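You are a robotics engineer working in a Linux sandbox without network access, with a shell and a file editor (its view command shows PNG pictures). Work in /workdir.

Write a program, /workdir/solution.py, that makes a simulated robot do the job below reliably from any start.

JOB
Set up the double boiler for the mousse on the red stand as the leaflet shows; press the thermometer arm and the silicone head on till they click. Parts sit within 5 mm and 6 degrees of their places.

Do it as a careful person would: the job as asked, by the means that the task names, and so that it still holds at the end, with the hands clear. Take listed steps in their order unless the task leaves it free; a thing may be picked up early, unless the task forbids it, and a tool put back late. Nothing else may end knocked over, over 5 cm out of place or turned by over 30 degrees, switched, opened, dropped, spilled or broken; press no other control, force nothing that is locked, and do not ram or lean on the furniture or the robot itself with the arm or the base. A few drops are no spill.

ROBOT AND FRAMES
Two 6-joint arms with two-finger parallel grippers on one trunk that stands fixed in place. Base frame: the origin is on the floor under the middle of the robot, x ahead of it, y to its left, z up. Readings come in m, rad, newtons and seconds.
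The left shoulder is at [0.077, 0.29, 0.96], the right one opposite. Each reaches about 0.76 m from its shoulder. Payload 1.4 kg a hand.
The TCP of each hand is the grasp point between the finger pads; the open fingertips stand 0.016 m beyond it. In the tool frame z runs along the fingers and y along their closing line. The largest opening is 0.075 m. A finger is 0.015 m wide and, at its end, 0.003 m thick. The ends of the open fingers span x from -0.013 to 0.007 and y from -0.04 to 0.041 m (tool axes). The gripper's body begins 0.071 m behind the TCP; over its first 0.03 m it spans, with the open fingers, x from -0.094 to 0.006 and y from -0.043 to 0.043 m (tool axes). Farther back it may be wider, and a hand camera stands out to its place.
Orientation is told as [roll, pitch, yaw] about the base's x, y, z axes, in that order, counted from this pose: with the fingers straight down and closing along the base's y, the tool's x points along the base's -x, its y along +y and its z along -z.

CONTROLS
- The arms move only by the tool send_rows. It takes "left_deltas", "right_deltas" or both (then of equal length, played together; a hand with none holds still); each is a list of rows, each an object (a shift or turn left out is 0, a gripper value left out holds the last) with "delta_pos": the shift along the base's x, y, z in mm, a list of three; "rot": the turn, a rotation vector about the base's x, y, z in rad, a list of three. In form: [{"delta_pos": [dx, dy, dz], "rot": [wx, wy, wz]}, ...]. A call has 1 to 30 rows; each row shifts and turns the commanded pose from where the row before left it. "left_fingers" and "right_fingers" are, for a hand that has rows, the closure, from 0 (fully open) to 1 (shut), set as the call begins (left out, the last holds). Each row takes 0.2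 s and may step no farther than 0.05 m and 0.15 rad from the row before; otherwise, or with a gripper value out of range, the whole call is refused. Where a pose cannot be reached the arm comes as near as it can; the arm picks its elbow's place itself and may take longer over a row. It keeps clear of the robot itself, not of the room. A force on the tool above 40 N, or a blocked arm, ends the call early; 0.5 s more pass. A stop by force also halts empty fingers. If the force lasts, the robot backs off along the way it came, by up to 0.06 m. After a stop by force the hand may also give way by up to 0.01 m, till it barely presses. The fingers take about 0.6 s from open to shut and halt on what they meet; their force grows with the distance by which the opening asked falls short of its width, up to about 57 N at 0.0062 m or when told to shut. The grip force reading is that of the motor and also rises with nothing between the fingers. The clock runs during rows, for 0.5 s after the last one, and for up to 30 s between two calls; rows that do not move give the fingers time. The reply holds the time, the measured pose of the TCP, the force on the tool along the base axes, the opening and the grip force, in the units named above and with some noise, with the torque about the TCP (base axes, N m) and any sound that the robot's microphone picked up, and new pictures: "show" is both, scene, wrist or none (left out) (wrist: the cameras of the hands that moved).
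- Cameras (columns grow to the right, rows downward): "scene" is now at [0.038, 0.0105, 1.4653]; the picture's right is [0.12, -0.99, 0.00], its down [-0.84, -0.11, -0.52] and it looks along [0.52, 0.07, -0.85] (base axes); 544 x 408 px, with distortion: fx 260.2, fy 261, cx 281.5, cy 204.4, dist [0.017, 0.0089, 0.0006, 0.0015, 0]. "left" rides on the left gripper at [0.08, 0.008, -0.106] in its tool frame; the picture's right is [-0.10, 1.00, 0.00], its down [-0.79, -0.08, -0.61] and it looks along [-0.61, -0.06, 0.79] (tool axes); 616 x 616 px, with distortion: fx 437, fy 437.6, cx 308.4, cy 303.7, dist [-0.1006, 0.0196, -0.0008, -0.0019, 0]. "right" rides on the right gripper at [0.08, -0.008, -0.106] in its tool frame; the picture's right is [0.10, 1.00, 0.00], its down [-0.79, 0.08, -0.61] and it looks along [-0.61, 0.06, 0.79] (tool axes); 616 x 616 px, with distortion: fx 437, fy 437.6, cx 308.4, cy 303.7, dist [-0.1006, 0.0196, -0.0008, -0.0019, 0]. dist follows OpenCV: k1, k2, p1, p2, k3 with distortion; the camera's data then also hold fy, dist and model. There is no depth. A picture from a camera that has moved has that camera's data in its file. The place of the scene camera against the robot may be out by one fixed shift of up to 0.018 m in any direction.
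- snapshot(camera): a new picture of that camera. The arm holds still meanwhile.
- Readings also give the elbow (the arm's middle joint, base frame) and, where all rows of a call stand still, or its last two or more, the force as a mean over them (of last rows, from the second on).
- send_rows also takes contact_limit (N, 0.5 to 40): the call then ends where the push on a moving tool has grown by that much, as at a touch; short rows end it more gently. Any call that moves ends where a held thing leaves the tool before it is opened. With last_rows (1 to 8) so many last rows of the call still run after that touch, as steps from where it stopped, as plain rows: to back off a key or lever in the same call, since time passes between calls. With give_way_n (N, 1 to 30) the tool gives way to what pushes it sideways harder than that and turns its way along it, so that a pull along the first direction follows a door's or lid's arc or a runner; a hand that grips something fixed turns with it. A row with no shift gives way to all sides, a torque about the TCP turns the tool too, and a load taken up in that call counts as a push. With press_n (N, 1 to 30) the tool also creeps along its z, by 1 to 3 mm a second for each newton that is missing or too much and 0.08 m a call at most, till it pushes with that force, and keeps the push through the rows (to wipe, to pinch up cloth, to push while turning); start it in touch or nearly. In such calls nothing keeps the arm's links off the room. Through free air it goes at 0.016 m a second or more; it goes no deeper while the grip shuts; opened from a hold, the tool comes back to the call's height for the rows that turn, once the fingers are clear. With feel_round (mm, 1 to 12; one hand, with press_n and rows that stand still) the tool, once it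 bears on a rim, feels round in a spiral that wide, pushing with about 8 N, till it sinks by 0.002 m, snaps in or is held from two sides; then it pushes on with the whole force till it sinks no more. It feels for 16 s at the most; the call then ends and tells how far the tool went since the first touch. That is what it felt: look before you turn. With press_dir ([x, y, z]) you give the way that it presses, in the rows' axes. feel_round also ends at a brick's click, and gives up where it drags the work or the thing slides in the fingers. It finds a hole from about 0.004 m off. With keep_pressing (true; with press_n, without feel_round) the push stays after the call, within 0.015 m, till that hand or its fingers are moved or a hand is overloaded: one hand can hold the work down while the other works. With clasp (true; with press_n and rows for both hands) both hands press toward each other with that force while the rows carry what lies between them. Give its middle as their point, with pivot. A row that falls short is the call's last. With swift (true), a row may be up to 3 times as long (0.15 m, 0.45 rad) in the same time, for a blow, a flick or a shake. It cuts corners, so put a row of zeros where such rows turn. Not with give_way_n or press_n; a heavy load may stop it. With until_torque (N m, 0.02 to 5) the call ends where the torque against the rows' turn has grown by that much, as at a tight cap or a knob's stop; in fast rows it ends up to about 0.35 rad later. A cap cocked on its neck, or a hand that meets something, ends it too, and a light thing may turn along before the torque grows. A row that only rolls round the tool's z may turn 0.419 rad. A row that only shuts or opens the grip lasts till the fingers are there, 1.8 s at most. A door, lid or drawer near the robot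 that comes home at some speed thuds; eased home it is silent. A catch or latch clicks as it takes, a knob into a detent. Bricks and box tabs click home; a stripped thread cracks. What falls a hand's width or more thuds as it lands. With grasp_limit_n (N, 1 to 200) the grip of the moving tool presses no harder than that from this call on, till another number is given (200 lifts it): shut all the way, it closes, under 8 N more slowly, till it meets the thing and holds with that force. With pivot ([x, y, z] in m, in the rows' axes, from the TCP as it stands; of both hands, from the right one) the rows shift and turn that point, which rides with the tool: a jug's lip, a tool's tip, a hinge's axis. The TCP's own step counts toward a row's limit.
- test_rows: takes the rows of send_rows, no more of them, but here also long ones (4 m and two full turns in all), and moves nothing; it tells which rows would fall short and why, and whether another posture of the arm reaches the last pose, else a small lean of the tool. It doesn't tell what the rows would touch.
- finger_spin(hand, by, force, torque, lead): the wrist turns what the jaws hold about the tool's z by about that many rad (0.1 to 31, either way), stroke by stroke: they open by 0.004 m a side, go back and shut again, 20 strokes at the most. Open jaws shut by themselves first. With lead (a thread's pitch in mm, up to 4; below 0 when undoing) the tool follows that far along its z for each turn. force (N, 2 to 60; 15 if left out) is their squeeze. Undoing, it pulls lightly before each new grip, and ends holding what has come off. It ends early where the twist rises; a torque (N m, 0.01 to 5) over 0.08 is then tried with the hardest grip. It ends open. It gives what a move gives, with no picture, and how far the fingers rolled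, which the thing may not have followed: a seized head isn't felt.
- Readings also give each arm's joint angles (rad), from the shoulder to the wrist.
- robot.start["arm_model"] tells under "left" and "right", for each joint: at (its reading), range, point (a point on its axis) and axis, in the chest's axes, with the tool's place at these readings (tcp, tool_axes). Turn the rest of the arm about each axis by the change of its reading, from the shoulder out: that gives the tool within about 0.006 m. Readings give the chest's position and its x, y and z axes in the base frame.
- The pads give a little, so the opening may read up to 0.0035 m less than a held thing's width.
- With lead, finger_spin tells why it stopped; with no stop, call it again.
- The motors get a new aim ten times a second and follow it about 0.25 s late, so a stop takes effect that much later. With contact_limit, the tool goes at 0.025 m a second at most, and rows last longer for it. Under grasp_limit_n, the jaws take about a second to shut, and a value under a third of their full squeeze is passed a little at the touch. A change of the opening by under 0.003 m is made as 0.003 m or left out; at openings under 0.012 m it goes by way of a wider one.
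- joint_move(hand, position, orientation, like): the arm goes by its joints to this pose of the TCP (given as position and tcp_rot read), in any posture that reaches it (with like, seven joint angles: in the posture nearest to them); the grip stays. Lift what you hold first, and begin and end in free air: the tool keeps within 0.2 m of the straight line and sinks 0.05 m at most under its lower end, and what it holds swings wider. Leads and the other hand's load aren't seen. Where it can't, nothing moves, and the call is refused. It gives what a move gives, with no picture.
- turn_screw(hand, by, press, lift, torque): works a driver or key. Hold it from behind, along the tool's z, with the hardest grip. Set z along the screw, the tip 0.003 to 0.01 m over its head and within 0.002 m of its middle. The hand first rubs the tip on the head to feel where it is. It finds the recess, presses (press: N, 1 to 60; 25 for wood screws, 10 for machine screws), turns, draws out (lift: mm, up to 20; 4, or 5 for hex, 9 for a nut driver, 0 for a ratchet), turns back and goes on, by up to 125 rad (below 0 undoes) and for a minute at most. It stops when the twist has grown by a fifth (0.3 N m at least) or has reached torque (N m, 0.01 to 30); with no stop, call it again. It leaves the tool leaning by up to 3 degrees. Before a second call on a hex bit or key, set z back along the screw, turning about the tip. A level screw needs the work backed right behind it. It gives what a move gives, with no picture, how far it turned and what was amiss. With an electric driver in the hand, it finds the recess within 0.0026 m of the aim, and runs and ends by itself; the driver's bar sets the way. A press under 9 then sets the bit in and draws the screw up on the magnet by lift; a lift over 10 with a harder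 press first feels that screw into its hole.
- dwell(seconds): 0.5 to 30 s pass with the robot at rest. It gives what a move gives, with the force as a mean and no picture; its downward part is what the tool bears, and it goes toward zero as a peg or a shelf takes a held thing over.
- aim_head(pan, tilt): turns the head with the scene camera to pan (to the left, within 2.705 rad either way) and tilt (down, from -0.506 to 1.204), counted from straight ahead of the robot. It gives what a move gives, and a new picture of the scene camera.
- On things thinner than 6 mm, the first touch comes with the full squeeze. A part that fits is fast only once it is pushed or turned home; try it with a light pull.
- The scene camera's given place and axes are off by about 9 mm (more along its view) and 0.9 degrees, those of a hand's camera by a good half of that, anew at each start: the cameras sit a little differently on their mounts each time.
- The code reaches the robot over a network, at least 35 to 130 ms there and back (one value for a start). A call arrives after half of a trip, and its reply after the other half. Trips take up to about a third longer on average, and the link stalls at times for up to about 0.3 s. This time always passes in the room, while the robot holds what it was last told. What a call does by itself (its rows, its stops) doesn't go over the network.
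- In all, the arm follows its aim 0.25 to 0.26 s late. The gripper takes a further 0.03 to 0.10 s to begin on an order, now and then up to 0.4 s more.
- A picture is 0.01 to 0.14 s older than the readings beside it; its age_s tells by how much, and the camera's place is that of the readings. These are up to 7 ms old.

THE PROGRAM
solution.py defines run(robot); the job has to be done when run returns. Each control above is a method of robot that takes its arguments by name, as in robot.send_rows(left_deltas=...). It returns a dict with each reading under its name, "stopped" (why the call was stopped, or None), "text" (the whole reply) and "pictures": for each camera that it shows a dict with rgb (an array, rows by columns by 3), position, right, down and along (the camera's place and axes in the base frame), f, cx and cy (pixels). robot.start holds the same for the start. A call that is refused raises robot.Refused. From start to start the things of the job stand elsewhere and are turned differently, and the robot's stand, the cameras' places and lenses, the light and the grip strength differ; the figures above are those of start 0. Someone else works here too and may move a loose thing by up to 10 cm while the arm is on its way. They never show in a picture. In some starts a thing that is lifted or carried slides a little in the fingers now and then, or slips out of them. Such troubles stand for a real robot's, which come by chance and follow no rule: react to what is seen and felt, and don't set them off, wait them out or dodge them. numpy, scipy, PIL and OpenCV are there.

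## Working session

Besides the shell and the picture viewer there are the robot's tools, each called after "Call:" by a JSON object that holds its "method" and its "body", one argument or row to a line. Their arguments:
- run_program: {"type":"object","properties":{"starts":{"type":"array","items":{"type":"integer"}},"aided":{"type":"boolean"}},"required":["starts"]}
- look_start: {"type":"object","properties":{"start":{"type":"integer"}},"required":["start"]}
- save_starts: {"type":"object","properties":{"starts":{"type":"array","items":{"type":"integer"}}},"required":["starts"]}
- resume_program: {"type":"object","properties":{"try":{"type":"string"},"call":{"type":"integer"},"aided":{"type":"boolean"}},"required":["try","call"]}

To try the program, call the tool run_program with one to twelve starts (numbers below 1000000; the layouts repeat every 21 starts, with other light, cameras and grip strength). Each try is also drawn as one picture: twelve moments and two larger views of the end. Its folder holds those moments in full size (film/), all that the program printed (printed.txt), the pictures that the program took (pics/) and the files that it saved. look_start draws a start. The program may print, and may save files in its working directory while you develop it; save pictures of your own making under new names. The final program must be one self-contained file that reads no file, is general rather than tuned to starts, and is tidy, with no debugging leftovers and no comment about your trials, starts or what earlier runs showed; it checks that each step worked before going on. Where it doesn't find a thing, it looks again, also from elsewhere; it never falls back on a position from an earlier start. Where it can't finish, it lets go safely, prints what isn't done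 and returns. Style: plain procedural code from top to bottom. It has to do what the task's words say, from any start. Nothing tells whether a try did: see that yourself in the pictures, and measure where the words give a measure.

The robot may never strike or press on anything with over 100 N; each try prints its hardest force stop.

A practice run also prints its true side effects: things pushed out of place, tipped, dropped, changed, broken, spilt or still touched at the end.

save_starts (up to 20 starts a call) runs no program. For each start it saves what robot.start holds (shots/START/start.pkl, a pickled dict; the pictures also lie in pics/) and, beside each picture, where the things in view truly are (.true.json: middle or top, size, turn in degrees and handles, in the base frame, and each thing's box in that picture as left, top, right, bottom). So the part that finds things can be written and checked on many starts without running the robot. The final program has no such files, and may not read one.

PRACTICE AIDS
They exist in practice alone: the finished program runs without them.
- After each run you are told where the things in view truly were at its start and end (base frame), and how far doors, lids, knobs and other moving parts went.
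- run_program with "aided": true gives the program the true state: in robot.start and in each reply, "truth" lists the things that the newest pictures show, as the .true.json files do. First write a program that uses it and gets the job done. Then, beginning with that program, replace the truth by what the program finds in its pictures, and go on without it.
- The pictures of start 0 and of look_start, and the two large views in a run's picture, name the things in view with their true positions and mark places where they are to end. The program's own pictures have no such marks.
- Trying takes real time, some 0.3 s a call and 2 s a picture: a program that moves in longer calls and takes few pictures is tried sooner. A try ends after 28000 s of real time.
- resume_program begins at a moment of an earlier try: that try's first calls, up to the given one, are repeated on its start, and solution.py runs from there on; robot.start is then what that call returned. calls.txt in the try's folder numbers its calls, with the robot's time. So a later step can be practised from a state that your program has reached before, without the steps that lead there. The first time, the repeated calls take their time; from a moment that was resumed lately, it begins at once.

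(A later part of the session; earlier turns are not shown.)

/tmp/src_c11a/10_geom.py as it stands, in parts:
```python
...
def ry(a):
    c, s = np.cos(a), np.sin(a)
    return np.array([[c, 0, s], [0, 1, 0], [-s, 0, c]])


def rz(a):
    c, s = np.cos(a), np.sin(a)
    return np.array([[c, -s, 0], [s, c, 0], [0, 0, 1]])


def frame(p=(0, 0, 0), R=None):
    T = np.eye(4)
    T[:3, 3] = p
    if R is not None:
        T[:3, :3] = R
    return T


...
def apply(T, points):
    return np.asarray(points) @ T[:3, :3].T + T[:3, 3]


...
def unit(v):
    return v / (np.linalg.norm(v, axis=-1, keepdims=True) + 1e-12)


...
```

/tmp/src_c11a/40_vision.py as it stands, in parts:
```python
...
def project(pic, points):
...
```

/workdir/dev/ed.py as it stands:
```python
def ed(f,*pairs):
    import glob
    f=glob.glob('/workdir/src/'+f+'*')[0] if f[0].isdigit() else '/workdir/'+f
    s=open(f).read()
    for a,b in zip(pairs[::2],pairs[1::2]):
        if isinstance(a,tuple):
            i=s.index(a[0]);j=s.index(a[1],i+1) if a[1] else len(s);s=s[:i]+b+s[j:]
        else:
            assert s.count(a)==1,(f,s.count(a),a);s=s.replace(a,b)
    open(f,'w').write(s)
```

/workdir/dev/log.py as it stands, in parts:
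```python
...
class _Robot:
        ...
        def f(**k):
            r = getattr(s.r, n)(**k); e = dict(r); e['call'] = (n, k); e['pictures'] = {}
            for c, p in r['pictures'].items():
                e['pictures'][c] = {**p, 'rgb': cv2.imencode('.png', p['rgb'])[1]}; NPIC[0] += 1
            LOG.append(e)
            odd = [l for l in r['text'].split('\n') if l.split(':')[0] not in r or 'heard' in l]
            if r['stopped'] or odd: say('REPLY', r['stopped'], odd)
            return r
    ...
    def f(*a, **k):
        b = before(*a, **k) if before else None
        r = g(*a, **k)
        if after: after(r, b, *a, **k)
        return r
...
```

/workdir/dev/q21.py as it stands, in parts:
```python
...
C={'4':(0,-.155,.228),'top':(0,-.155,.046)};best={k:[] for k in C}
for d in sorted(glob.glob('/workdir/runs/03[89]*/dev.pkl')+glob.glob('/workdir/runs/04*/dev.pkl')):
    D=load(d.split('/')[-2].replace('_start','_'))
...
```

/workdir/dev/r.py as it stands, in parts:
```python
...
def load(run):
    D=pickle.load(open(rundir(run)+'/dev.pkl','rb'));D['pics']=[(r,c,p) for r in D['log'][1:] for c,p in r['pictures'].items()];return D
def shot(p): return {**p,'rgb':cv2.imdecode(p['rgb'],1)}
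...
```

View /workdir/dev/v.jpg

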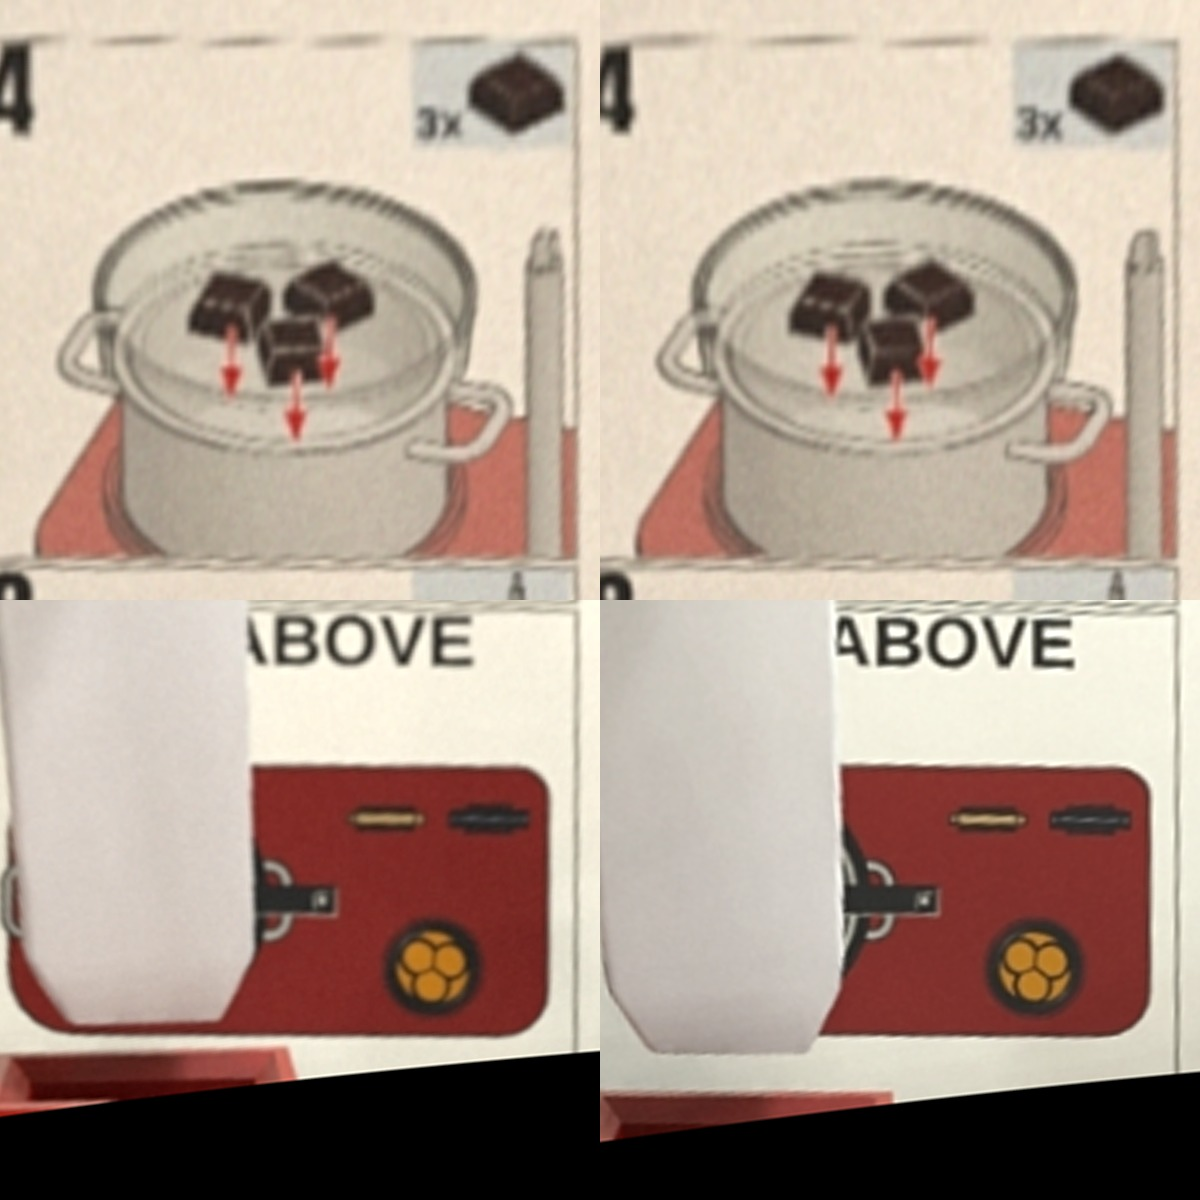

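```bash
cd /workdir/dev; cat > q22.py <<'EOF'
from r import *
face=frame([-.097,0,.002],ry(np.radians(30)));q=(0,-.155,.046);out=[]
v,u=np.mgrid[:560,:1000];P=np.stack([0*u,q[1]-(u-500)/1e4,q[2]-(v-280)/1e4],-1)
for d in sorted(glob.glob('/workdir/runs/03[6789]*/dev.pkl')+glob.glob('/workdir/runs/04*/dev.pkl')):
    D=load(d.split('/')[-2].replace('_start','_'));seen=set()
    for i,n,T,m in D['ev']:
        if n!='leaflet' or m<.7 or i<0 or i in seen: continue
        r,c,p=D['pics'][i];seen.add(i)
        if c=='scene': continue
        pic=SimpleNamespace(dist=p['dist'],focal=np.array([p['f'],p['fy']]),centre=np.array([p['cx'],p['cy']]))
        x=apply(T@face,q);U=project(pic,apply(T@face,P[::559,::999]));s=np.linalg.norm(x)/abs(unit(x)@(T@face)[:3,0])**.7
        if x[2]>.05 and s<.42 and U.min()>0 and U[...,0].max()<616 and U[...,1].max()<458:
            m=cv2.remap(shot(p)['rgb'],project(pic,apply(T@face,P)).astype('f4'),None,cv2.INTER_CUBIC);f=m.astype('f4')
            red=(f[...,0]>1.5*f[...,1]+5).mean()
            if red>.36: out.append((s,red,m));out=sorted(out,key=lambda e:e[0])[:60]
print(len(out),[(round(s,2),round(r,2)) for s,r,_ in out[:12]])
ref=sorted(out[:15],key=lambda e:-e[1])[1][2];g=lambda m:cv2.cvtColor(m,cv2.COLOR_RGB2GRAY).astype('f4');st=[]
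for s,r,m in out:
    try: cc,W=cv2.findTransformECC(g(ref),g(m),np.eye(2,3,dtype='f4'),cv2.MOTION_AFFINE,(3,60,1e-5),None,5)
    except Exception: continue
    if cc>.96 and len(st)<14: m=cv2.warpAffine(m,W,(1000,560),flags=cv2.INTER_CUBIC|cv2.WARP_INVERSE_MAP,borderMode=1).astype('f4');st.append(m*235/np.percentile(m,90))
print(len(st));M=np.median(st,0);np.save('/tmp/top.npy',M);cv2.imwrite('v.jpg',(255*(np.clip(M,0,255)/255)**.7)[...,::-1])
EOF
python3 q22.py
```

```text
60 [(np.float64(0.25), np.float64(0.41)), (np.float64(0.26), np.float64(0.36)), (np.float64(0.28), np.float64(0.39)), (np.float64(0.28), np.float64(0.39)), (np.float64(0.28), np.float64(0.39)), (np.float64(0.28), np.float64(0.39)), (np.float64(0.29), np.float64(0.39)), (np.float64(0.29), np.float64(0.37)), (np.float64(0.29), np.float64(0.36)), (np.float64(0.29), np.float64(0.39)), (np.float64(0.3), np.float64(0.37)), (np.float64(0.31), np.float64(0.37))]
2[ WARN:0@67.352] global loadsave.cpp:1063 imwrite_ Unsupported depth image for selected encoder is fallbacked to CV_8U.
```

View /workdir/dev/v.jpg

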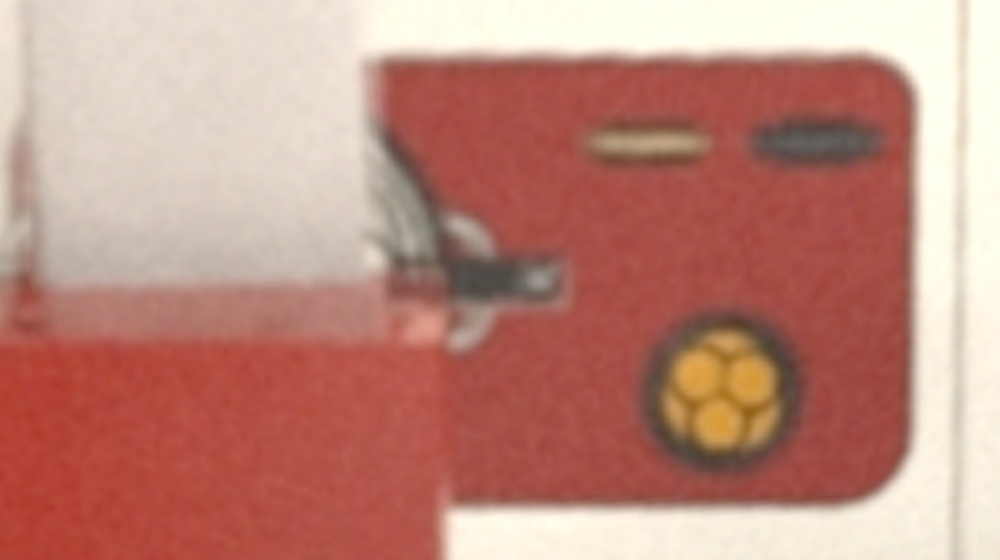

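```bash
cd /workdir; ls; wc -l src/*; cat dev/mk.sh; grep -n "def leaflet_steps" -A45 src/20_shapes*
```

```text
dev
pics
runs
shots
solution.py
src
start0
    51 src/00_head.py
   118 src/10_geom.py
   276 src/20_shapes.py
   210 src/30_state.py
   295 src/40_vision.py
   392 src/50_plan.py
   161 src/60_motion.py
   411 src/70_find.py
   235 src/80_skills.py
   102 src/90_run.py
  2251 total
#!/bin/bash
# mk.sh final | mk.sh [extra dev files]
cd /workdir
if [ "$1" = final ]; then cat src/*.py > solution.py; else cat src/*.py "$@" dev/log.py > solution.py; fi
python3 -c "exec(open('solution.py').read())" && wc -l solution.py
253:def leaflet_steps():
254-    """The parts in the leaflet's order, each with the thing that it goes on and its frame on that thing."""
255-    steps = [("pot", "stand", (0, 82.5, 8), 0), ("bowl", "pot", (0, 0, 34), 0)]
256-    steps += [(f"chunk {i + 1}", "stand", rz(a) @ [0, 23, 0] + [0, 82.5, 47], a)
257-              for i, a in enumerate(np.radians([-120, 120, 0]))]
258-    steps += [("cup", "stand", (-40.8, -97.4, 7.5), 0), ("thermometer arm", "stand", (0, -27.75, 149), 0),
259-              ("thermometer", "thermometer arm", (0, 75.3, -80), 0), ("spatula handle", "stand", (52, -132.5, 7.5), 0),
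260-              ("silicone head", "spatula handle", (0, 0, 149), 0), ("beech spatula", "stand", (52, -67.5, 7.5), 0)]
261-    return {name: (base, frame(np.array(p) / 1000, rz(a))) for name, base, p, a in steps}
262-
263-
264-@lru_cache(maxsize=None)
265-def finger_shape(width):
266-    pieces = []
267-    for side in (1, -1):
268-        rings = [[(x, side * (500 * width + y), z) for x, y in
269-                  [(front, outer), (back, min(outer, inner + 3)), (back, inner), (front, inner)][::side]]
270-                 for z, front, back, inner, outer in FINGER]
271-        edges, hulls = above(loft(rings, spacing=1, crease=3), -40)
272-        edges[edges[:, 2] > 0.01, 13] *= 3
273-        pieces.append((edges, hulls))
274-    return kind(pieces)
275-
276-
```

```bash
cd /workdir; cat src/90_run.py; sed -n 1,235p src/80_skills.py
```

```text
# ---------------------------------------------------------------- the job

def is_done(w, thing):
    return thing.on_stand and not thing.missed and sits(w, thing)


def free_hands(w):
    """After a setback: lays a held thing down, at worst where it came from, and takes the hands up out of the way."""
    for hand, arm in w.arms.items():
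        arm.bound = []
        for last in (False, False, True):
            try:
                if arm.held:
                    lift(w, arm.held)
                    lay_down(w, arm.held, arm.origin if last else choose_move(w, arm.held, True, arm.origin).stop)
                T = tool_pose(w, hand)
                if T[2, 3] < TABLE + 0.15:
                    travel(w, hand, over(w, hand, T, UP, TABLE + 0.19 - T[2, 3], moving_balls(w, hand)))
            except Setback as setback:
                print(setback)


def handle(w, thing, early):
    """Takes a part in hand once: to press it home, to put it in its place, or to lay it down for a better grip."""
    press = choose_press(w, thing)
    move = press or choose_move(w, thing, early)
    pick(w, thing, move)
    if not press:
        lift(w, thing)
        check_fixtures(w)
        stop = choose_move(w, thing, early, move.stop).stop
        if stop is not None:
            lay_down(w, thing, stop)
            return
        enter(w, thing)
    seat(w, thing)


def bring(w, thing, early=False):
    """Works on a part until it is seen to sit in its place or, if early, until it lies within easy reach."""
    unseen = 0
    for _ in range(14):
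        try:
            check_fixtures(w)
            if thing.missed:
                find_again(w, thing)
            if is_done(w, thing) or thing.clicked:
                return
            handle(w, thing, early)
            if early:
                return
        except Setback as setback:
            print(setback)
            free_hands(w)
            thing.missed, thing.lost = True, thing.lost or not thing.on_stand
            unseen += isinstance(setback, Unseen)
            if thing.hand or unseen == 4:
                break
    raise Setback(f"the {thing.name} could not be put in its place")


def assemble(w):
    """Goes through the leaflet's steps. Parts that earlier ones would shut in are fetched forward first."""
    parts = [w.things[name] for name in w.steps]
    order_chunks(w)
    for thing in parts:
        if least_cost(ways_to_pick(w, thing, True)) > max(least_cost(ways_to_pick(w, thing)) + 3, 7):
            bring(w, thing, early=True)
    for i, thing in enumerate(parts):
        for part in parts[i::-1]:
            if part.kind is thing.kind:
                bring(w, part)


def review(w):
    """Looks the whole set-up over, and sets right what has shifted since and bears no other part."""
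    parts = [w.things[name] for name in w.steps]
    bearing = ["bowl"] + [base for base, _ in w.steps.values()]
    look_round(w, w.things["stand"], *parts)
    for thing in parts:
        thing.allowed = 1
        if not is_done(w, thing):
            thing.missed = not look_round(w, thing, w.things[w.steps[thing.name][0]])
        if not is_done(w, thing) and thing.name not in bearing:
            bring(w, thing)


def run(robot):
    w = new_world(robot)
    try:
        survey(w)
        assemble(w)
        review(w)
    except Setback as setback:
        print(setback)
    for hand in SIDE:
        try:
            park(w, hand)
        except Setback as setback:
            print(setback)
    left = [name for name in w.steps if not is_done(w, w.things[name])]
    print("Not done: " + ", ".join(left) if left else "The double boiler is set up.")
# ---------------------------------------------------------------- picking and placing

def opening(w, hand, thing, T, grip):
    """The opening that shares the free room fairly between the thing and its neighbours."""
    room, q = surroundings(w, hand, [thing.name], sink=0.007), within_range(w, hand, T)
    widths = np.minimum(grip.width + np.array([0.006, 0.009, 0.012, 0.016, 0.02, 0.026]), OPEN)
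    return float(max(widths, key=lambda b: min((b - grip.width) / 2, 1.5 * clearance(room, hand, q, tool_balls(hand, b)))))


def way_out(w, hand, T, width):
    """The direction in which the open hand comes clear best from a grip."""
    room, balls = surroundings(w, hand, sink=0.008), tool_balls(hand, width)

    def crowding(way):
        postures = [within_range(w, hand, shifted(T, d * way)) for d in (0.01, 0.02, HOVER, 0.05)]
        return sum(np.exp(-clearance(room, hand, q, balls) / 0.006) + max(0.56 - q[2], 0) for q in postures)

    return min([UP, unit(UP - T[:3, 2]), -T[:3, 2]], key=crowding)


def work_fingers(w, hand, width, force):
    """Opens or shuts the fingers at rest; False if that was stopped."""
    return send(w, {hand: [{"delta_pos": [0, 0, 0]}] * 6}, **closure(hand, width), grasp_limit_n=force)["whole"]


def ease(w, hand):
    """Takes all push off an arm."""
    drive(w, hand, [true_joints(w, hand)] * 2, carried=0)


def release(w, hand, thing, grip):
    """Opens the fingers and draws the hand clear."""
    arm = w.arms[hand]
    ease(w, hand)
    if arm.held:
        pose, arm.held = pose_of(w, thing), None
        set_pose(w, thing, pose, doubt(pose, pose[:3, 3], np.eye(3), [0.002] * 3 + [0.03] * 3))
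    T = tool_pose(w, hand)
    width = opening(w, hand, thing, T, grip)
    work_fingers(w, hand, width, 200)
    drive_freely(w, hand, line(w, hand, shifted(T, 0.05 * way_out(w, hand, T, width)), 0.005))


def grip_frame(w, thing, move, gap=0.008):
    """Where the tool has to be to grip a thing: short of touching what it lies on, and well down a thin utensil."""
    pose = nearest_alike(thing, pose_of(w, thing), move.start)
    T, balls = pose @ move.grip.tool, tool_balls(move.hand, move.grip.width + gap)
    spare = (distances(supports(w), apply(T, balls[:, :3])) - balls[:, 3]).min()
    sunk = min(distances(supports(w), apply(pose, thing.kind.points)).min(), 0)
    deeper = np.clip(0.75 * (spare - 0.001), 0, 0.008) if thing.kind.floor else np.clip(spare - sunk, -0.004, 0)
    return shifted(T, deeper * pose[:3, :3] @ move.grip.down)


def pick(w, thing, move):
    """Goes over a thing, looks at it twice on the way down, and grips it."""
    hand, grip = move.hand, move.grip
    arm, w.heard = w.arms[hand], ""
    park(w, OTHER[hand])
    planned = T = grip_frame(w, thing, move)
    width = opening(w, hand, thing, T, grip)
    way = way_out(w, hand, T, width)
    for height, fingers in [(0.09, OPEN), (HOVER, max(width, 0.04))]:
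        travel(w, hand, over(w, hand, T, way, height, tool_balls(hand, fingers)), **closure(hand, fingers))
        watch(w, photograph(w, hand), thing)
        if thing.missed:
            w.mishaps.append(T)
            raise Setback(f"the {thing.name} is not where it was")
        T, room = grip_frame(w, thing, move), work_rooms(w, thing)[0][hand]
        gap = clearance(room, hand, within_range(w, hand, T), tool_balls(hand, grip.width + 0.008))
        change = np.linalg.norm(untwist(inverse(planned) @ T) * [1, 1, 1, 0.06, 0.06, 0.06])
        if change > 0.015 or gap < min(move.gap - 0.003, -0.001):
            raise Setback(f"the {thing.name} lies differently")
    settle(w, hand, shifted(T, HOVER * way), FINGERTIP, 0.0015, relent=0.4)
    drive_freely(w, hand, line(w, hand, shifted(T, 0.003 * way), 0.005), **closure(hand, width))
    settle(w, hand, T, FINGERTIP, 0.001, 0.0008, relent=0.5)
    if grip.width < 0.004:
        T = grip_frame(w, thing, move, 0)
        drive(w, hand, [within_range(w, hand, T)] * 4, **closure(hand, 0.008))
    off = miss(w, hand, T, FINGERTIP)
    if off[2] > 0.002:
        ease(w, hand)
    shut = np.linalg.norm(off) < 0.006 and off[2] < 0.004 and work_fingers(w, hand, 0, thing.kind.squeeze)
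    if not (shut and max(grip.width - 0.007, 0.0003) < arm.width < grip.width + 0.005):
        w.mishaps.append(T)
        release(w, hand, thing, grip)
        thing.missed = True
        raise Setback(f"the fingers did not get hold of the {thing.name}")
    origin = nearest_alike(thing, pose_of(w, thing), move.start)
    pose = twist(untwist(inverse(tool_pose(w, hand)) @ origin @ grip.tool) * [1, 0, 1, 0, 1, 0]) @ inverse(grip.tool)
    set_pose(w, thing, pose, doubt(pose, FINGERTIP, np.eye(3), [0.0015, 0.0007, 0.0015, 0.03, 0.03, 0.03]), hand)
    loosen(w, thing, doubt(np.eye(4), grip.centre, np.eye(3), [0] * 5 + [grip.swing]))
    thing.handled = True
    arm.held, arm.grip, arm.hold_width, arm.origin = thing, grip, arm.width, origin


def lift(w, thing):
    """Raises a thing straight up, out of whatever it stands in; looks how it sits in the fingers, and ahead."""
    hand, pose, error = thing.hand, pose_of(w, thing), place_error(w, thing)
    depth = thing.kind.lead - error[2] if np.linalg.norm(error[:2]) < 0.02 else 0
    if thing.name == "thermometer" and pose[2, 2] > 0.9:
        depth = max(depth, TABLE + HOLDER[2] + thing.kind.lead - pose[2, 3])
    drive_freely(w, hand, line(w, hand, shifted(tool_pose(w, hand), (0.015 + max(depth, 0.02)) * UP), 0.006))
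    check_hold(w, hand)
    watch(w, photograph(w, hand), thing)
    watch(w, photograph(w, "scene"))


def second_view(w, hand, point, directions, but):
    """Takes a hand to where it sees a point from the side, if it can from another side than it did before."""
    def liking(rays, q):
        return sum(2.5 * (unit(rays[:, :2]) @ unit(d[:2])) ** 2 for d in directions[-2:]) - 1.5 * rays[:, 2]

    for distance, slant in [((0.19, 0.26), (0.6, 1.25)), ((0.22, 0.4), (0.3, 1.4))]:
        q = viewpoints(w, hand, point, distance, slant, liking, but)[0]
        if q is not None:
            travel(w, hand, q, **closure(hand, OPEN))
            directions.append(point - (tool_pose(w, hand) @ camera_mount(w, hand))[:3, 3])
            return


def line_up(w, thing, directions):
    """Brings a held thing just over its place, as seen from its own hand and from two sides by the other one."""
    hand, kind = thing.hand, thing.kind
    stand, base, seen, misses = w.things["stand"], w.things[w.steps[thing.name][0]], 0, 0
    for i in range(6):
        if i < 2 or not seen:
            second_view(w, OTHER[hand], apply(goal_of(w, thing), (kind.lead + 0.012) * UP), directions, [thing.name])
        seen += watch(w, photograph(w, hand, OTHER[hand]), base, thing) > 0 and max(stand.seen, base.seen) > 0
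        check_hold(w, hand)
        if stand.missed:
            seen, misses = 0, misses + 1
            if misses == 2:
                break
            continue
        T = raised(home_of(w, thing), kind.lead + (0.006 if seen else 0.02)) @ inverse(thing.pose)
        off = miss(w, hand, T, thing.pose[:3, 3])
        if i and seen and np.linalg.norm(off[:2]) < kind.play * (1 + i / 4) and off[2] < 0.005:
            break
        if not settle(w, hand, T, thing.pose[:3, 3], kind.play) and i:
            return False
    return seen > 0


def sink(w, thing, place, height, push):
    """Lowers a held thing to a height over a place, leaning on it if it stays above; gives the height reached."""
    hand = thing.hand
    path = line(w, hand, raised(place, height) @ inverse(thing.pose), 0.004)
    drive(w, hand, path)
    if height == 0 or (pose_of(w, thing) - place)[2, 3] > height + 0.003:
        drive(w, hand, path[-1:] * 3, push=np.linspace(push / 3, push, 3), carried=0.5)
    check_hold(w, hand)
    return (pose_of(w, thing) - place)[2, 3]


def press_home(w, thing, home):
    """Presses a held thing down and eases off again, a little harder each time, until a click is heard."""
    for force in (17, 21, 25, 29):
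        if "snap" not in w.heard:
            halfway = raised(home, max((pose_of(w, thing) - home)[2, 3], 0) / 2) @ inverse(thing.pose)
            stroke = force * np.array([0.15, 0.3, 0.6, 0.8, 1, 1, 1, 1, 1, 0.7, 0.4, 0.1, 0])
            drive(w, thing.hand, [within_range(w, thing.hand, halfway)] * len(stroke), push=stroke, carried=0)


def set_upright(w, thing):
    """Stands a held utensil straight in its socket, turned a little so that it has less play to lean in."""
    hand = thing.hand
    ease(w, hand)
    pose, point = pose_of(w, thing), apply(thing.pose, w.arms[hand].grip.centre)
    socket = nearest_alike(thing, goal_of(w, w.things["spatula handle"] if thing.kind.clicks else thing), pose)
    T, turn = tool_pose(w, hand), untwist(inverse(socket) @ pose)[5]
    T = shifted(T, -socket[:3, :2] @ apply(inverse(socket) @ T, point)[:2])
    settle(w, hand, turned(T, rz(np.copysign(thing.kind.snug, turn) - turn), apply(T, point)), point, 0.0012, 0.003, relent=0.25)
    work_fingers(w, hand, 0, 1)


def lay_down(w, thing, place):
    hand = thing.hand
    arm = w.arms[hand]
    travel(w, hand, over(w, hand, place @ inverse(thing.pose), UP, 0.025, moving_balls(w, hand)))
    watch(w, photograph(w, hand), thing)
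    settle(w, hand, raised(place, 0.012) @ inverse(thing.pose), FINGERTIP, 0.002, relent=0.4)
    sink(w, thing, place, 0, 1.5)
    release(w, hand, thing, arm.grip)
    thing.missed = thing.lost = not lies_as(thing, place, thing.kind.rests[0])


def carry(w, thing):
    """Takes a held thing over its place, in the turn in which it goes in best."""
    hand = thing.hand
    way = ways_to_put(w, thing, as_held=True).get((hand, HELD))
    if not way:
        raise Setback(f"the place of the {thing.name} is out of reach in this grip")
    T = way.pose @ inverse(thing.pose)
    travel(w, hand, over(w, hand, T, UP, thing.kind.lead + 0.025, moving_balls(w, hand)))
    w.arms[hand].bound = [within_range(w, hand, T)]


def enter(w, thing):
    """Carries a lifted thing to its place and starts it into it. If the stand is gone, it waits aside meanwhile."""
    hand, lead, directions = thing.hand, thing.kind.lead, []
    aside = true_joints(w, hand)
    for _ in range(3):
        carry(w, thing)
        if line_up(w, thing, directions):
            if sink(w, thing, home_of(w, thing), max(lead - 0.011, 0), 3) < max(lead - 0.005, 0.004):
                return
        w.arms[hand].bound = []
        park(w, OTHER[hand])
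        loosen(w, thing, 2 * leeway_of(w, thing))
        lift(w, thing)
        if w.things["stand"].missed:
            travel(w, hand, aside)
        check_fixtures(w)
    w.mishaps.append(home_of(w, thing) @ inverse(thing.pose))
    raise Setback(f"the {thing.name} does not go in")


def seat(w, thing):
    """Lowers a held thing all the way into its place, presses it home if it has to click, lets go and looks at it."""
    hand, kind, home = thing.hand, thing.kind, home_of(w, thing)
    arm = w.arms[hand]
    thing.pressed = can_press(thing, arm.grip)
    if thing.pressed:
        press_home(w, thing, home)
    elif kind.lead > 0.01:
        sink(w, thing, home, 0, kind.press)
    thing.clicked = kind.clicks and "snap" in w.heard
    if kind.floor:
        set_upright(w, thing)
    release(w, hand, thing, arm.grip)
    arm.bound = []
    thing.allowed = min(thing.allowed + 0.12, 1)
    beside = [other for other in known(w) if other.on_stand and other is not thing
              and (other.kind is kind or other.name == w.steps[thing.name][0])]
    thing.missed = watch(w, photograph(w, hand, OTHER[hand]), *beside, thing) < 0.4 or not sits(w, thing)
```

```bash
cd /workdir; cat dev/q20.py; cat dev/chk.py
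```

```text
# mean true end offsets (stand frame)
from r import *
import collections,os
np.set_printoptions(precision=1,suppress=True,linewidth=200)
PL={'pot':(0,82.5),'bowl':(0,82.5),'cup':(-40.8,-97.4),'thermometer arm':(0,10.8),'thermometer':(0,47.5),'spatula handle':(52,-132.5),'silicone head':(52,-132.5),'beech spatula':(52,-67.5)}
S=collections.defaultdict(list)
for d in sorted(glob.glob('/workdir/runs/03[69]*/dev.pkl')+glob.glob('/workdir/runs/04*/dev.pkl')):
    if 'is set up' not in open(d[:-7]+'printed.txt').read(): continue
    tr={};ch=None;lf=[]
    for e in pickle.load(open(d,'rb'))['log']:
        for t in e.get('truth') or []:
            tr[NAME.get(t['name'])]=t
            if 'leaflet' in t['name']: lf.append(t['centre'])
        c=[t['centre'] for t in e.get('truth') or [] if 'chunk' in t['name']]
        if len(c)==3: ch=c
    G=inverse(truepose('stand',tr['stand']))
    for n,p in PL.items(): S[n].append(apply(G,tr[n]['centre'])[:2]*1000-p)
    c=apply(G,ch)[:,:2]*1000-[0,82.5]
    for k,a in enumerate(np.radians([-120,120,0])):
        p=(rz(a)@[0,24,0])[:2];S['chunk%d'%k].append(min(c-p,key=np.linalg.norm))
    if max(np.linalg.norm(S['chunk%d'%k][-1]) for k in range(3))>3.2: print(d,[S['chunk%d'%k][-1] for k in range(3)])
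    S['leaflet'].append((np.array(lf[-1])-lf[0])[:2]*1000)
for n,v in S.items(): v=np.array(v);print(n,len(v),v.mean(0),v.std(0),'min',v.min(0),'max',v.max(0),'worst',np.sort(np.linalg.norm(v,axis=1))[-3:])
# chk.py RUN.. : true end errors (mm sideways/ deg tilt) from the last truths of aided runs
from r import *
PL={'pot':(0,82.5,.784),'bowl':(0,82.5,.815),'cup':(-40.8,-97.4,.769),'thermometer arm':(0,10.8,.897),'thermometer':(0,47.5,.867),'spatula handle':(52,-132.5,.837),'silicone head':(52,-132.5,.936),'beech spatula':(52,-67.5,.863)}
for run in sys.argv[1:] or [d.split('/')[-2].replace('_start','_') for d in sorted(glob.glob('/workdir/runs/0[2-9]*/dev.pkl'))]:
    tr={}
    for e in load(run)['log']:
        for t in e.get('truth') or []: tr[NAME.get(t['name'])]=t
    if not tr: continue
    G=inverse(truepose('stand',tr['stand']))
    print(run,*[f"{n.split()[-1][:4]} {np.linalg.norm(apply(G,tr[n]['centre'])[:2]*1000-p[:2]):.1f}/{tr[n]['tilt']}"+(f"z{(tr[n]['centre'][2]-p[2])*1000:.0f}" if abs(tr[n]['centre'][2]-p[2])>.0015 else '') for n,p in PL.items()])
```

```bash
cd /workdir/dev; cat > /tmp/e1.py <<'EOF'
from ed import ed
ed('20', '(0, 82.5, 8), 0), ("bowl"', '(0, 81.7, 8), 0), ("bowl"', 'rz(a) @ [0, 23, 0] + [0, 82.5, 47]', 'rz(a) @ [0, 23.5, 0] + [0, 82, 47]')
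EOF
PYTHONPATH=. python3 /tmp/e1.py; cd ..; grep -n "82\.5\|81\.7" src/*.py; grep -n "def sits" -A25 src/*.py; grep -n "def home_of" -A25 src/*.py; grep -n "def goal_of" -A14 src/*.py; grep -n "allowed" src/*.py
```

```text
src/20_shapes.py:167:         above(lathe([(72.2, 6), (72.2, 13.9), (68, 13.9), (66.3, 11), (66.3, 6)], 0, 82.5, n=96), 6.1, False),
src/20_shapes.py:173:        [box(170, 340, -10, 6, corner=20), drum(72.2, 0, 14, 0, 82.5, 6), drum(32.7, 0, 14, -40.8, -97.4, 5.4),
src/20_shapes.py:255:    steps = [("pot", "stand", (0, 81.7, 8), 0), ("bowl", "pot", (0, 0, 34), 0)]
src/30_state.py:205:def sits(w, thing):
src/30_state.py-206-    """Whether a part has clicked, if it has to, and is within the allowed share of 5 mm and 6 degrees of its place."""
src/30_state.py-207-    shift, turn = np.linalg.norm(place_error(w, thing).reshape(2, 3), axis=1)
src/30_state.py-208-    return max(shift / 0.005, turn / np.radians(6)) < thing.allowed and thing.clicked == thing.kind.clicks
src/30_state.py-209-
src/30_state.py-210-
src/30_state.py:195:def home_of(w, thing):
src/30_state.py-196-    return nearest_alike(thing, goal_of(w, thing), pose_of(w, thing))
src/30_state.py-197-
src/30_state.py-198-
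src/30_state.py-199-def place_error(w, thing):
src/30_state.py-200-    """Shift of a part's middle and its turn, against its place."""
src/30_state.py-201-    T = inverse(home_of(w, thing)) @ pose_of(w, thing)
src/30_state.py-202-    return np.r_[apply(T, thing.kind.middle) - thing.kind.middle, untwist(T)[3:]]
src/30_state.py-203-
src/30_state.py-204-
src/30_state.py-205-def sits(w, thing):
src/30_state.py-206-    """Whether a part has clicked, if it has to, and is within the allowed share of 5 mm and 6 degrees of its place."""
src/30_state.py-207-    shift, turn = np.linalg.norm(place_error(w, thing).reshape(2, 3), axis=1)
src/30_state.py-208-    return max(shift / 0.005, turn / np.radians(6)) < thing.allowed and thing.clicked == thing.kind.clicks
src/30_state.py-209-
src/30_state.py-210-
src/30_state.py:183:def goal_of(w, thing):
src/30_state.py-184-    base, T = w.steps[thing.name]
src/30_state.py-185-    return pose_of(w, w.things[base]) @ T
src/30_state.py-186-
src/30_state.py-187-
src/30_state.py-188-def nearest_alike(thing, T, other):
src/30_state.py-189-    """Of the frames in which a thing looks as it does in T, the one that is nearest to another."""
src/30_state.py-190-    R, step = T[:3, :3].T @ other[:3, :3], 2 * np.pi / thing.kind.turns
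src/30_state.py-191-    angle = np.arctan2(R[1, 0] - R[0, 1], R[0, 0] + R[1, 1])
src/30_state.py-192-    return T @ frame(R=rz(angle if thing.kind.turns > 10 else step * round(angle / step)))
src/30_state.py-193-
src/30_state.py-194-
src/30_state.py-195-def home_of(w, thing):
src/30_state.py-196-    return nearest_alike(thing, goal_of(w, thing), pose_of(w, thing))
src/30_state.py-197-
src/30_state.py:26:                                         seen=0, handled=False, clicked=False, pressed=False, allowed=0.64)
src/30_state.py:206:    """Whether a part has clicked, if it has to, and is within the allowed share of 5 mm and 6 degrees of its place."""
src/30_state.py:208:    return max(shift / 0.005, turn / np.radians(6)) < thing.allowed and thing.clicked == thing.kind.clicks
src/80_skills.py:232:    thing.allowed = min(thing.allowed + 0.12, 1)
src/90_run.py:81:        thing.allowed = 1
```

```bash
cd /workdir; sed -n 253,262p src/20_shapes.py; rm -rf /tmp/src_c12a; cp -r src /tmp/src_c12a; dev/mk.sh final; awk 'length>125' solution.py | wc -l; grep -n -i "truth\|pickle\|open(\|imwrite\|debug\|start [0-9]" solution.py; sed -n 1,51p solution.py; df -h /workdir | tail -1; du -sh runs
```

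```text
def leaflet_steps():
    """The parts in the leaflet's order, each with the thing that it goes on and its frame on that thing."""
    steps = [("pot", "stand", (0, 81.7, 8), 0), ("bowl", "pot", (0, 0, 34), 0)]
    steps += [(f"chunk {i + 1}", "stand", rz(a) @ [0, 23.5, 0] + [0, 82, 47], a)
              for i, a in enumerate(np.radians([-120, 120, 0]))]
    steps += [("cup", "stand", (-40.8, -97.4, 7.5), 0), ("thermometer arm", "stand", (0, -27.75, 149), 0),
              ("thermometer", "thermometer arm", (0, 75.3, -80), 0), ("spatula handle", "stand", (52, -132.5, 7.5), 0),
              ("silicone head", "spatula handle", (0, 0, 149), 0), ("beech spatula", "stand", (52, -67.5, 7.5), 0)]
    return {name: (base, frame(np.array(p) / 1000, rz(a))) for name, base, p, a in steps}

2251 solution.py
8
"""Sets up the double boiler on the red stand as the leaflet shows.

The outlines of the known parts are fitted to the pictures. One Kalman filter keeps the
places of all things together with the errors of the arms and cameras. Each part is picked
up, seen again in the fingers, brought over its place, put in and checked.
Frames are 4 x 4 matrices in metres; shapes are written in millimetres.
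"""
from contextlib import suppress
from functools import lru_cache
from itertools import permutations
from types import SimpleNamespace

import cv2
import numpy as np
from scipy.sparse.csgraph import dijkstra
from scipy.spatial import ConvexHull
from scipy.spatial.transform import Rotation

X, Y, UP = np.eye(3)
TABLE = 0.74
SIDE = {"left": 1.0, "right": -1.0}
OTHER = {"left": "right", "right": "left"}

# The arm: link lengths, joint ranges, stiffness (N m / rad) and the lead that overcomes friction (rad).
UPPER_ARM, WRIST = 0.264, 0.074
FOREARM = np.array([-0.06, 0, 0.245])
TOOL = np.array([0.044, 0, 0.1663])
LOWEST = np.array([-1.3, -0.7, 0.42, -1.48, 0.1, -2.0])
HIGHEST = np.array([1.5, 1.95, 2.7, 1.49, 3.04, 2.0])
LINK_MASS = np.array([1.47, 0.98, 0.47, 0.40, 0.75])
STIFFNESS = np.array([80.0, 80, 80, 10, 10, 10])
FRICTION = np.array([5, 20, 16, 16, 10, 11]) / 1000
STRETCH = np.array([0, 1, -2, 1, 0, 0]) / np.sqrt(6)
MOST_BIAS = np.array([12, 25, 30, 40, 35, 30]) / 1000
OPEN = 0.075
FINGERTIP = 0.012 * UP
HOLDER = np.array([0.1045, 0.0677, 0.013])

# Sections of a finger: z, front x, back x, inner y, outer y (mm, y from the pad).
FINGER = np.array([(-70, 5.5, -88, 5, 23), (-45, 5.4, -62.3, 3.55, 20.94), (-12.54, 5.23, -29.59, 0.83, 7.55),
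                   (1.68, 5.16, -19, 0.46, 5.06), (14.52, 5.1, -5.65, 0.12, 2.81)])


class Setback(Exception):
    """A step did not work out."""


class Unseen(Setback):
    """A search of the whole table did not turn a thing up."""


/dev/vda        252G   23G   59G  28% /
20G	runs
```

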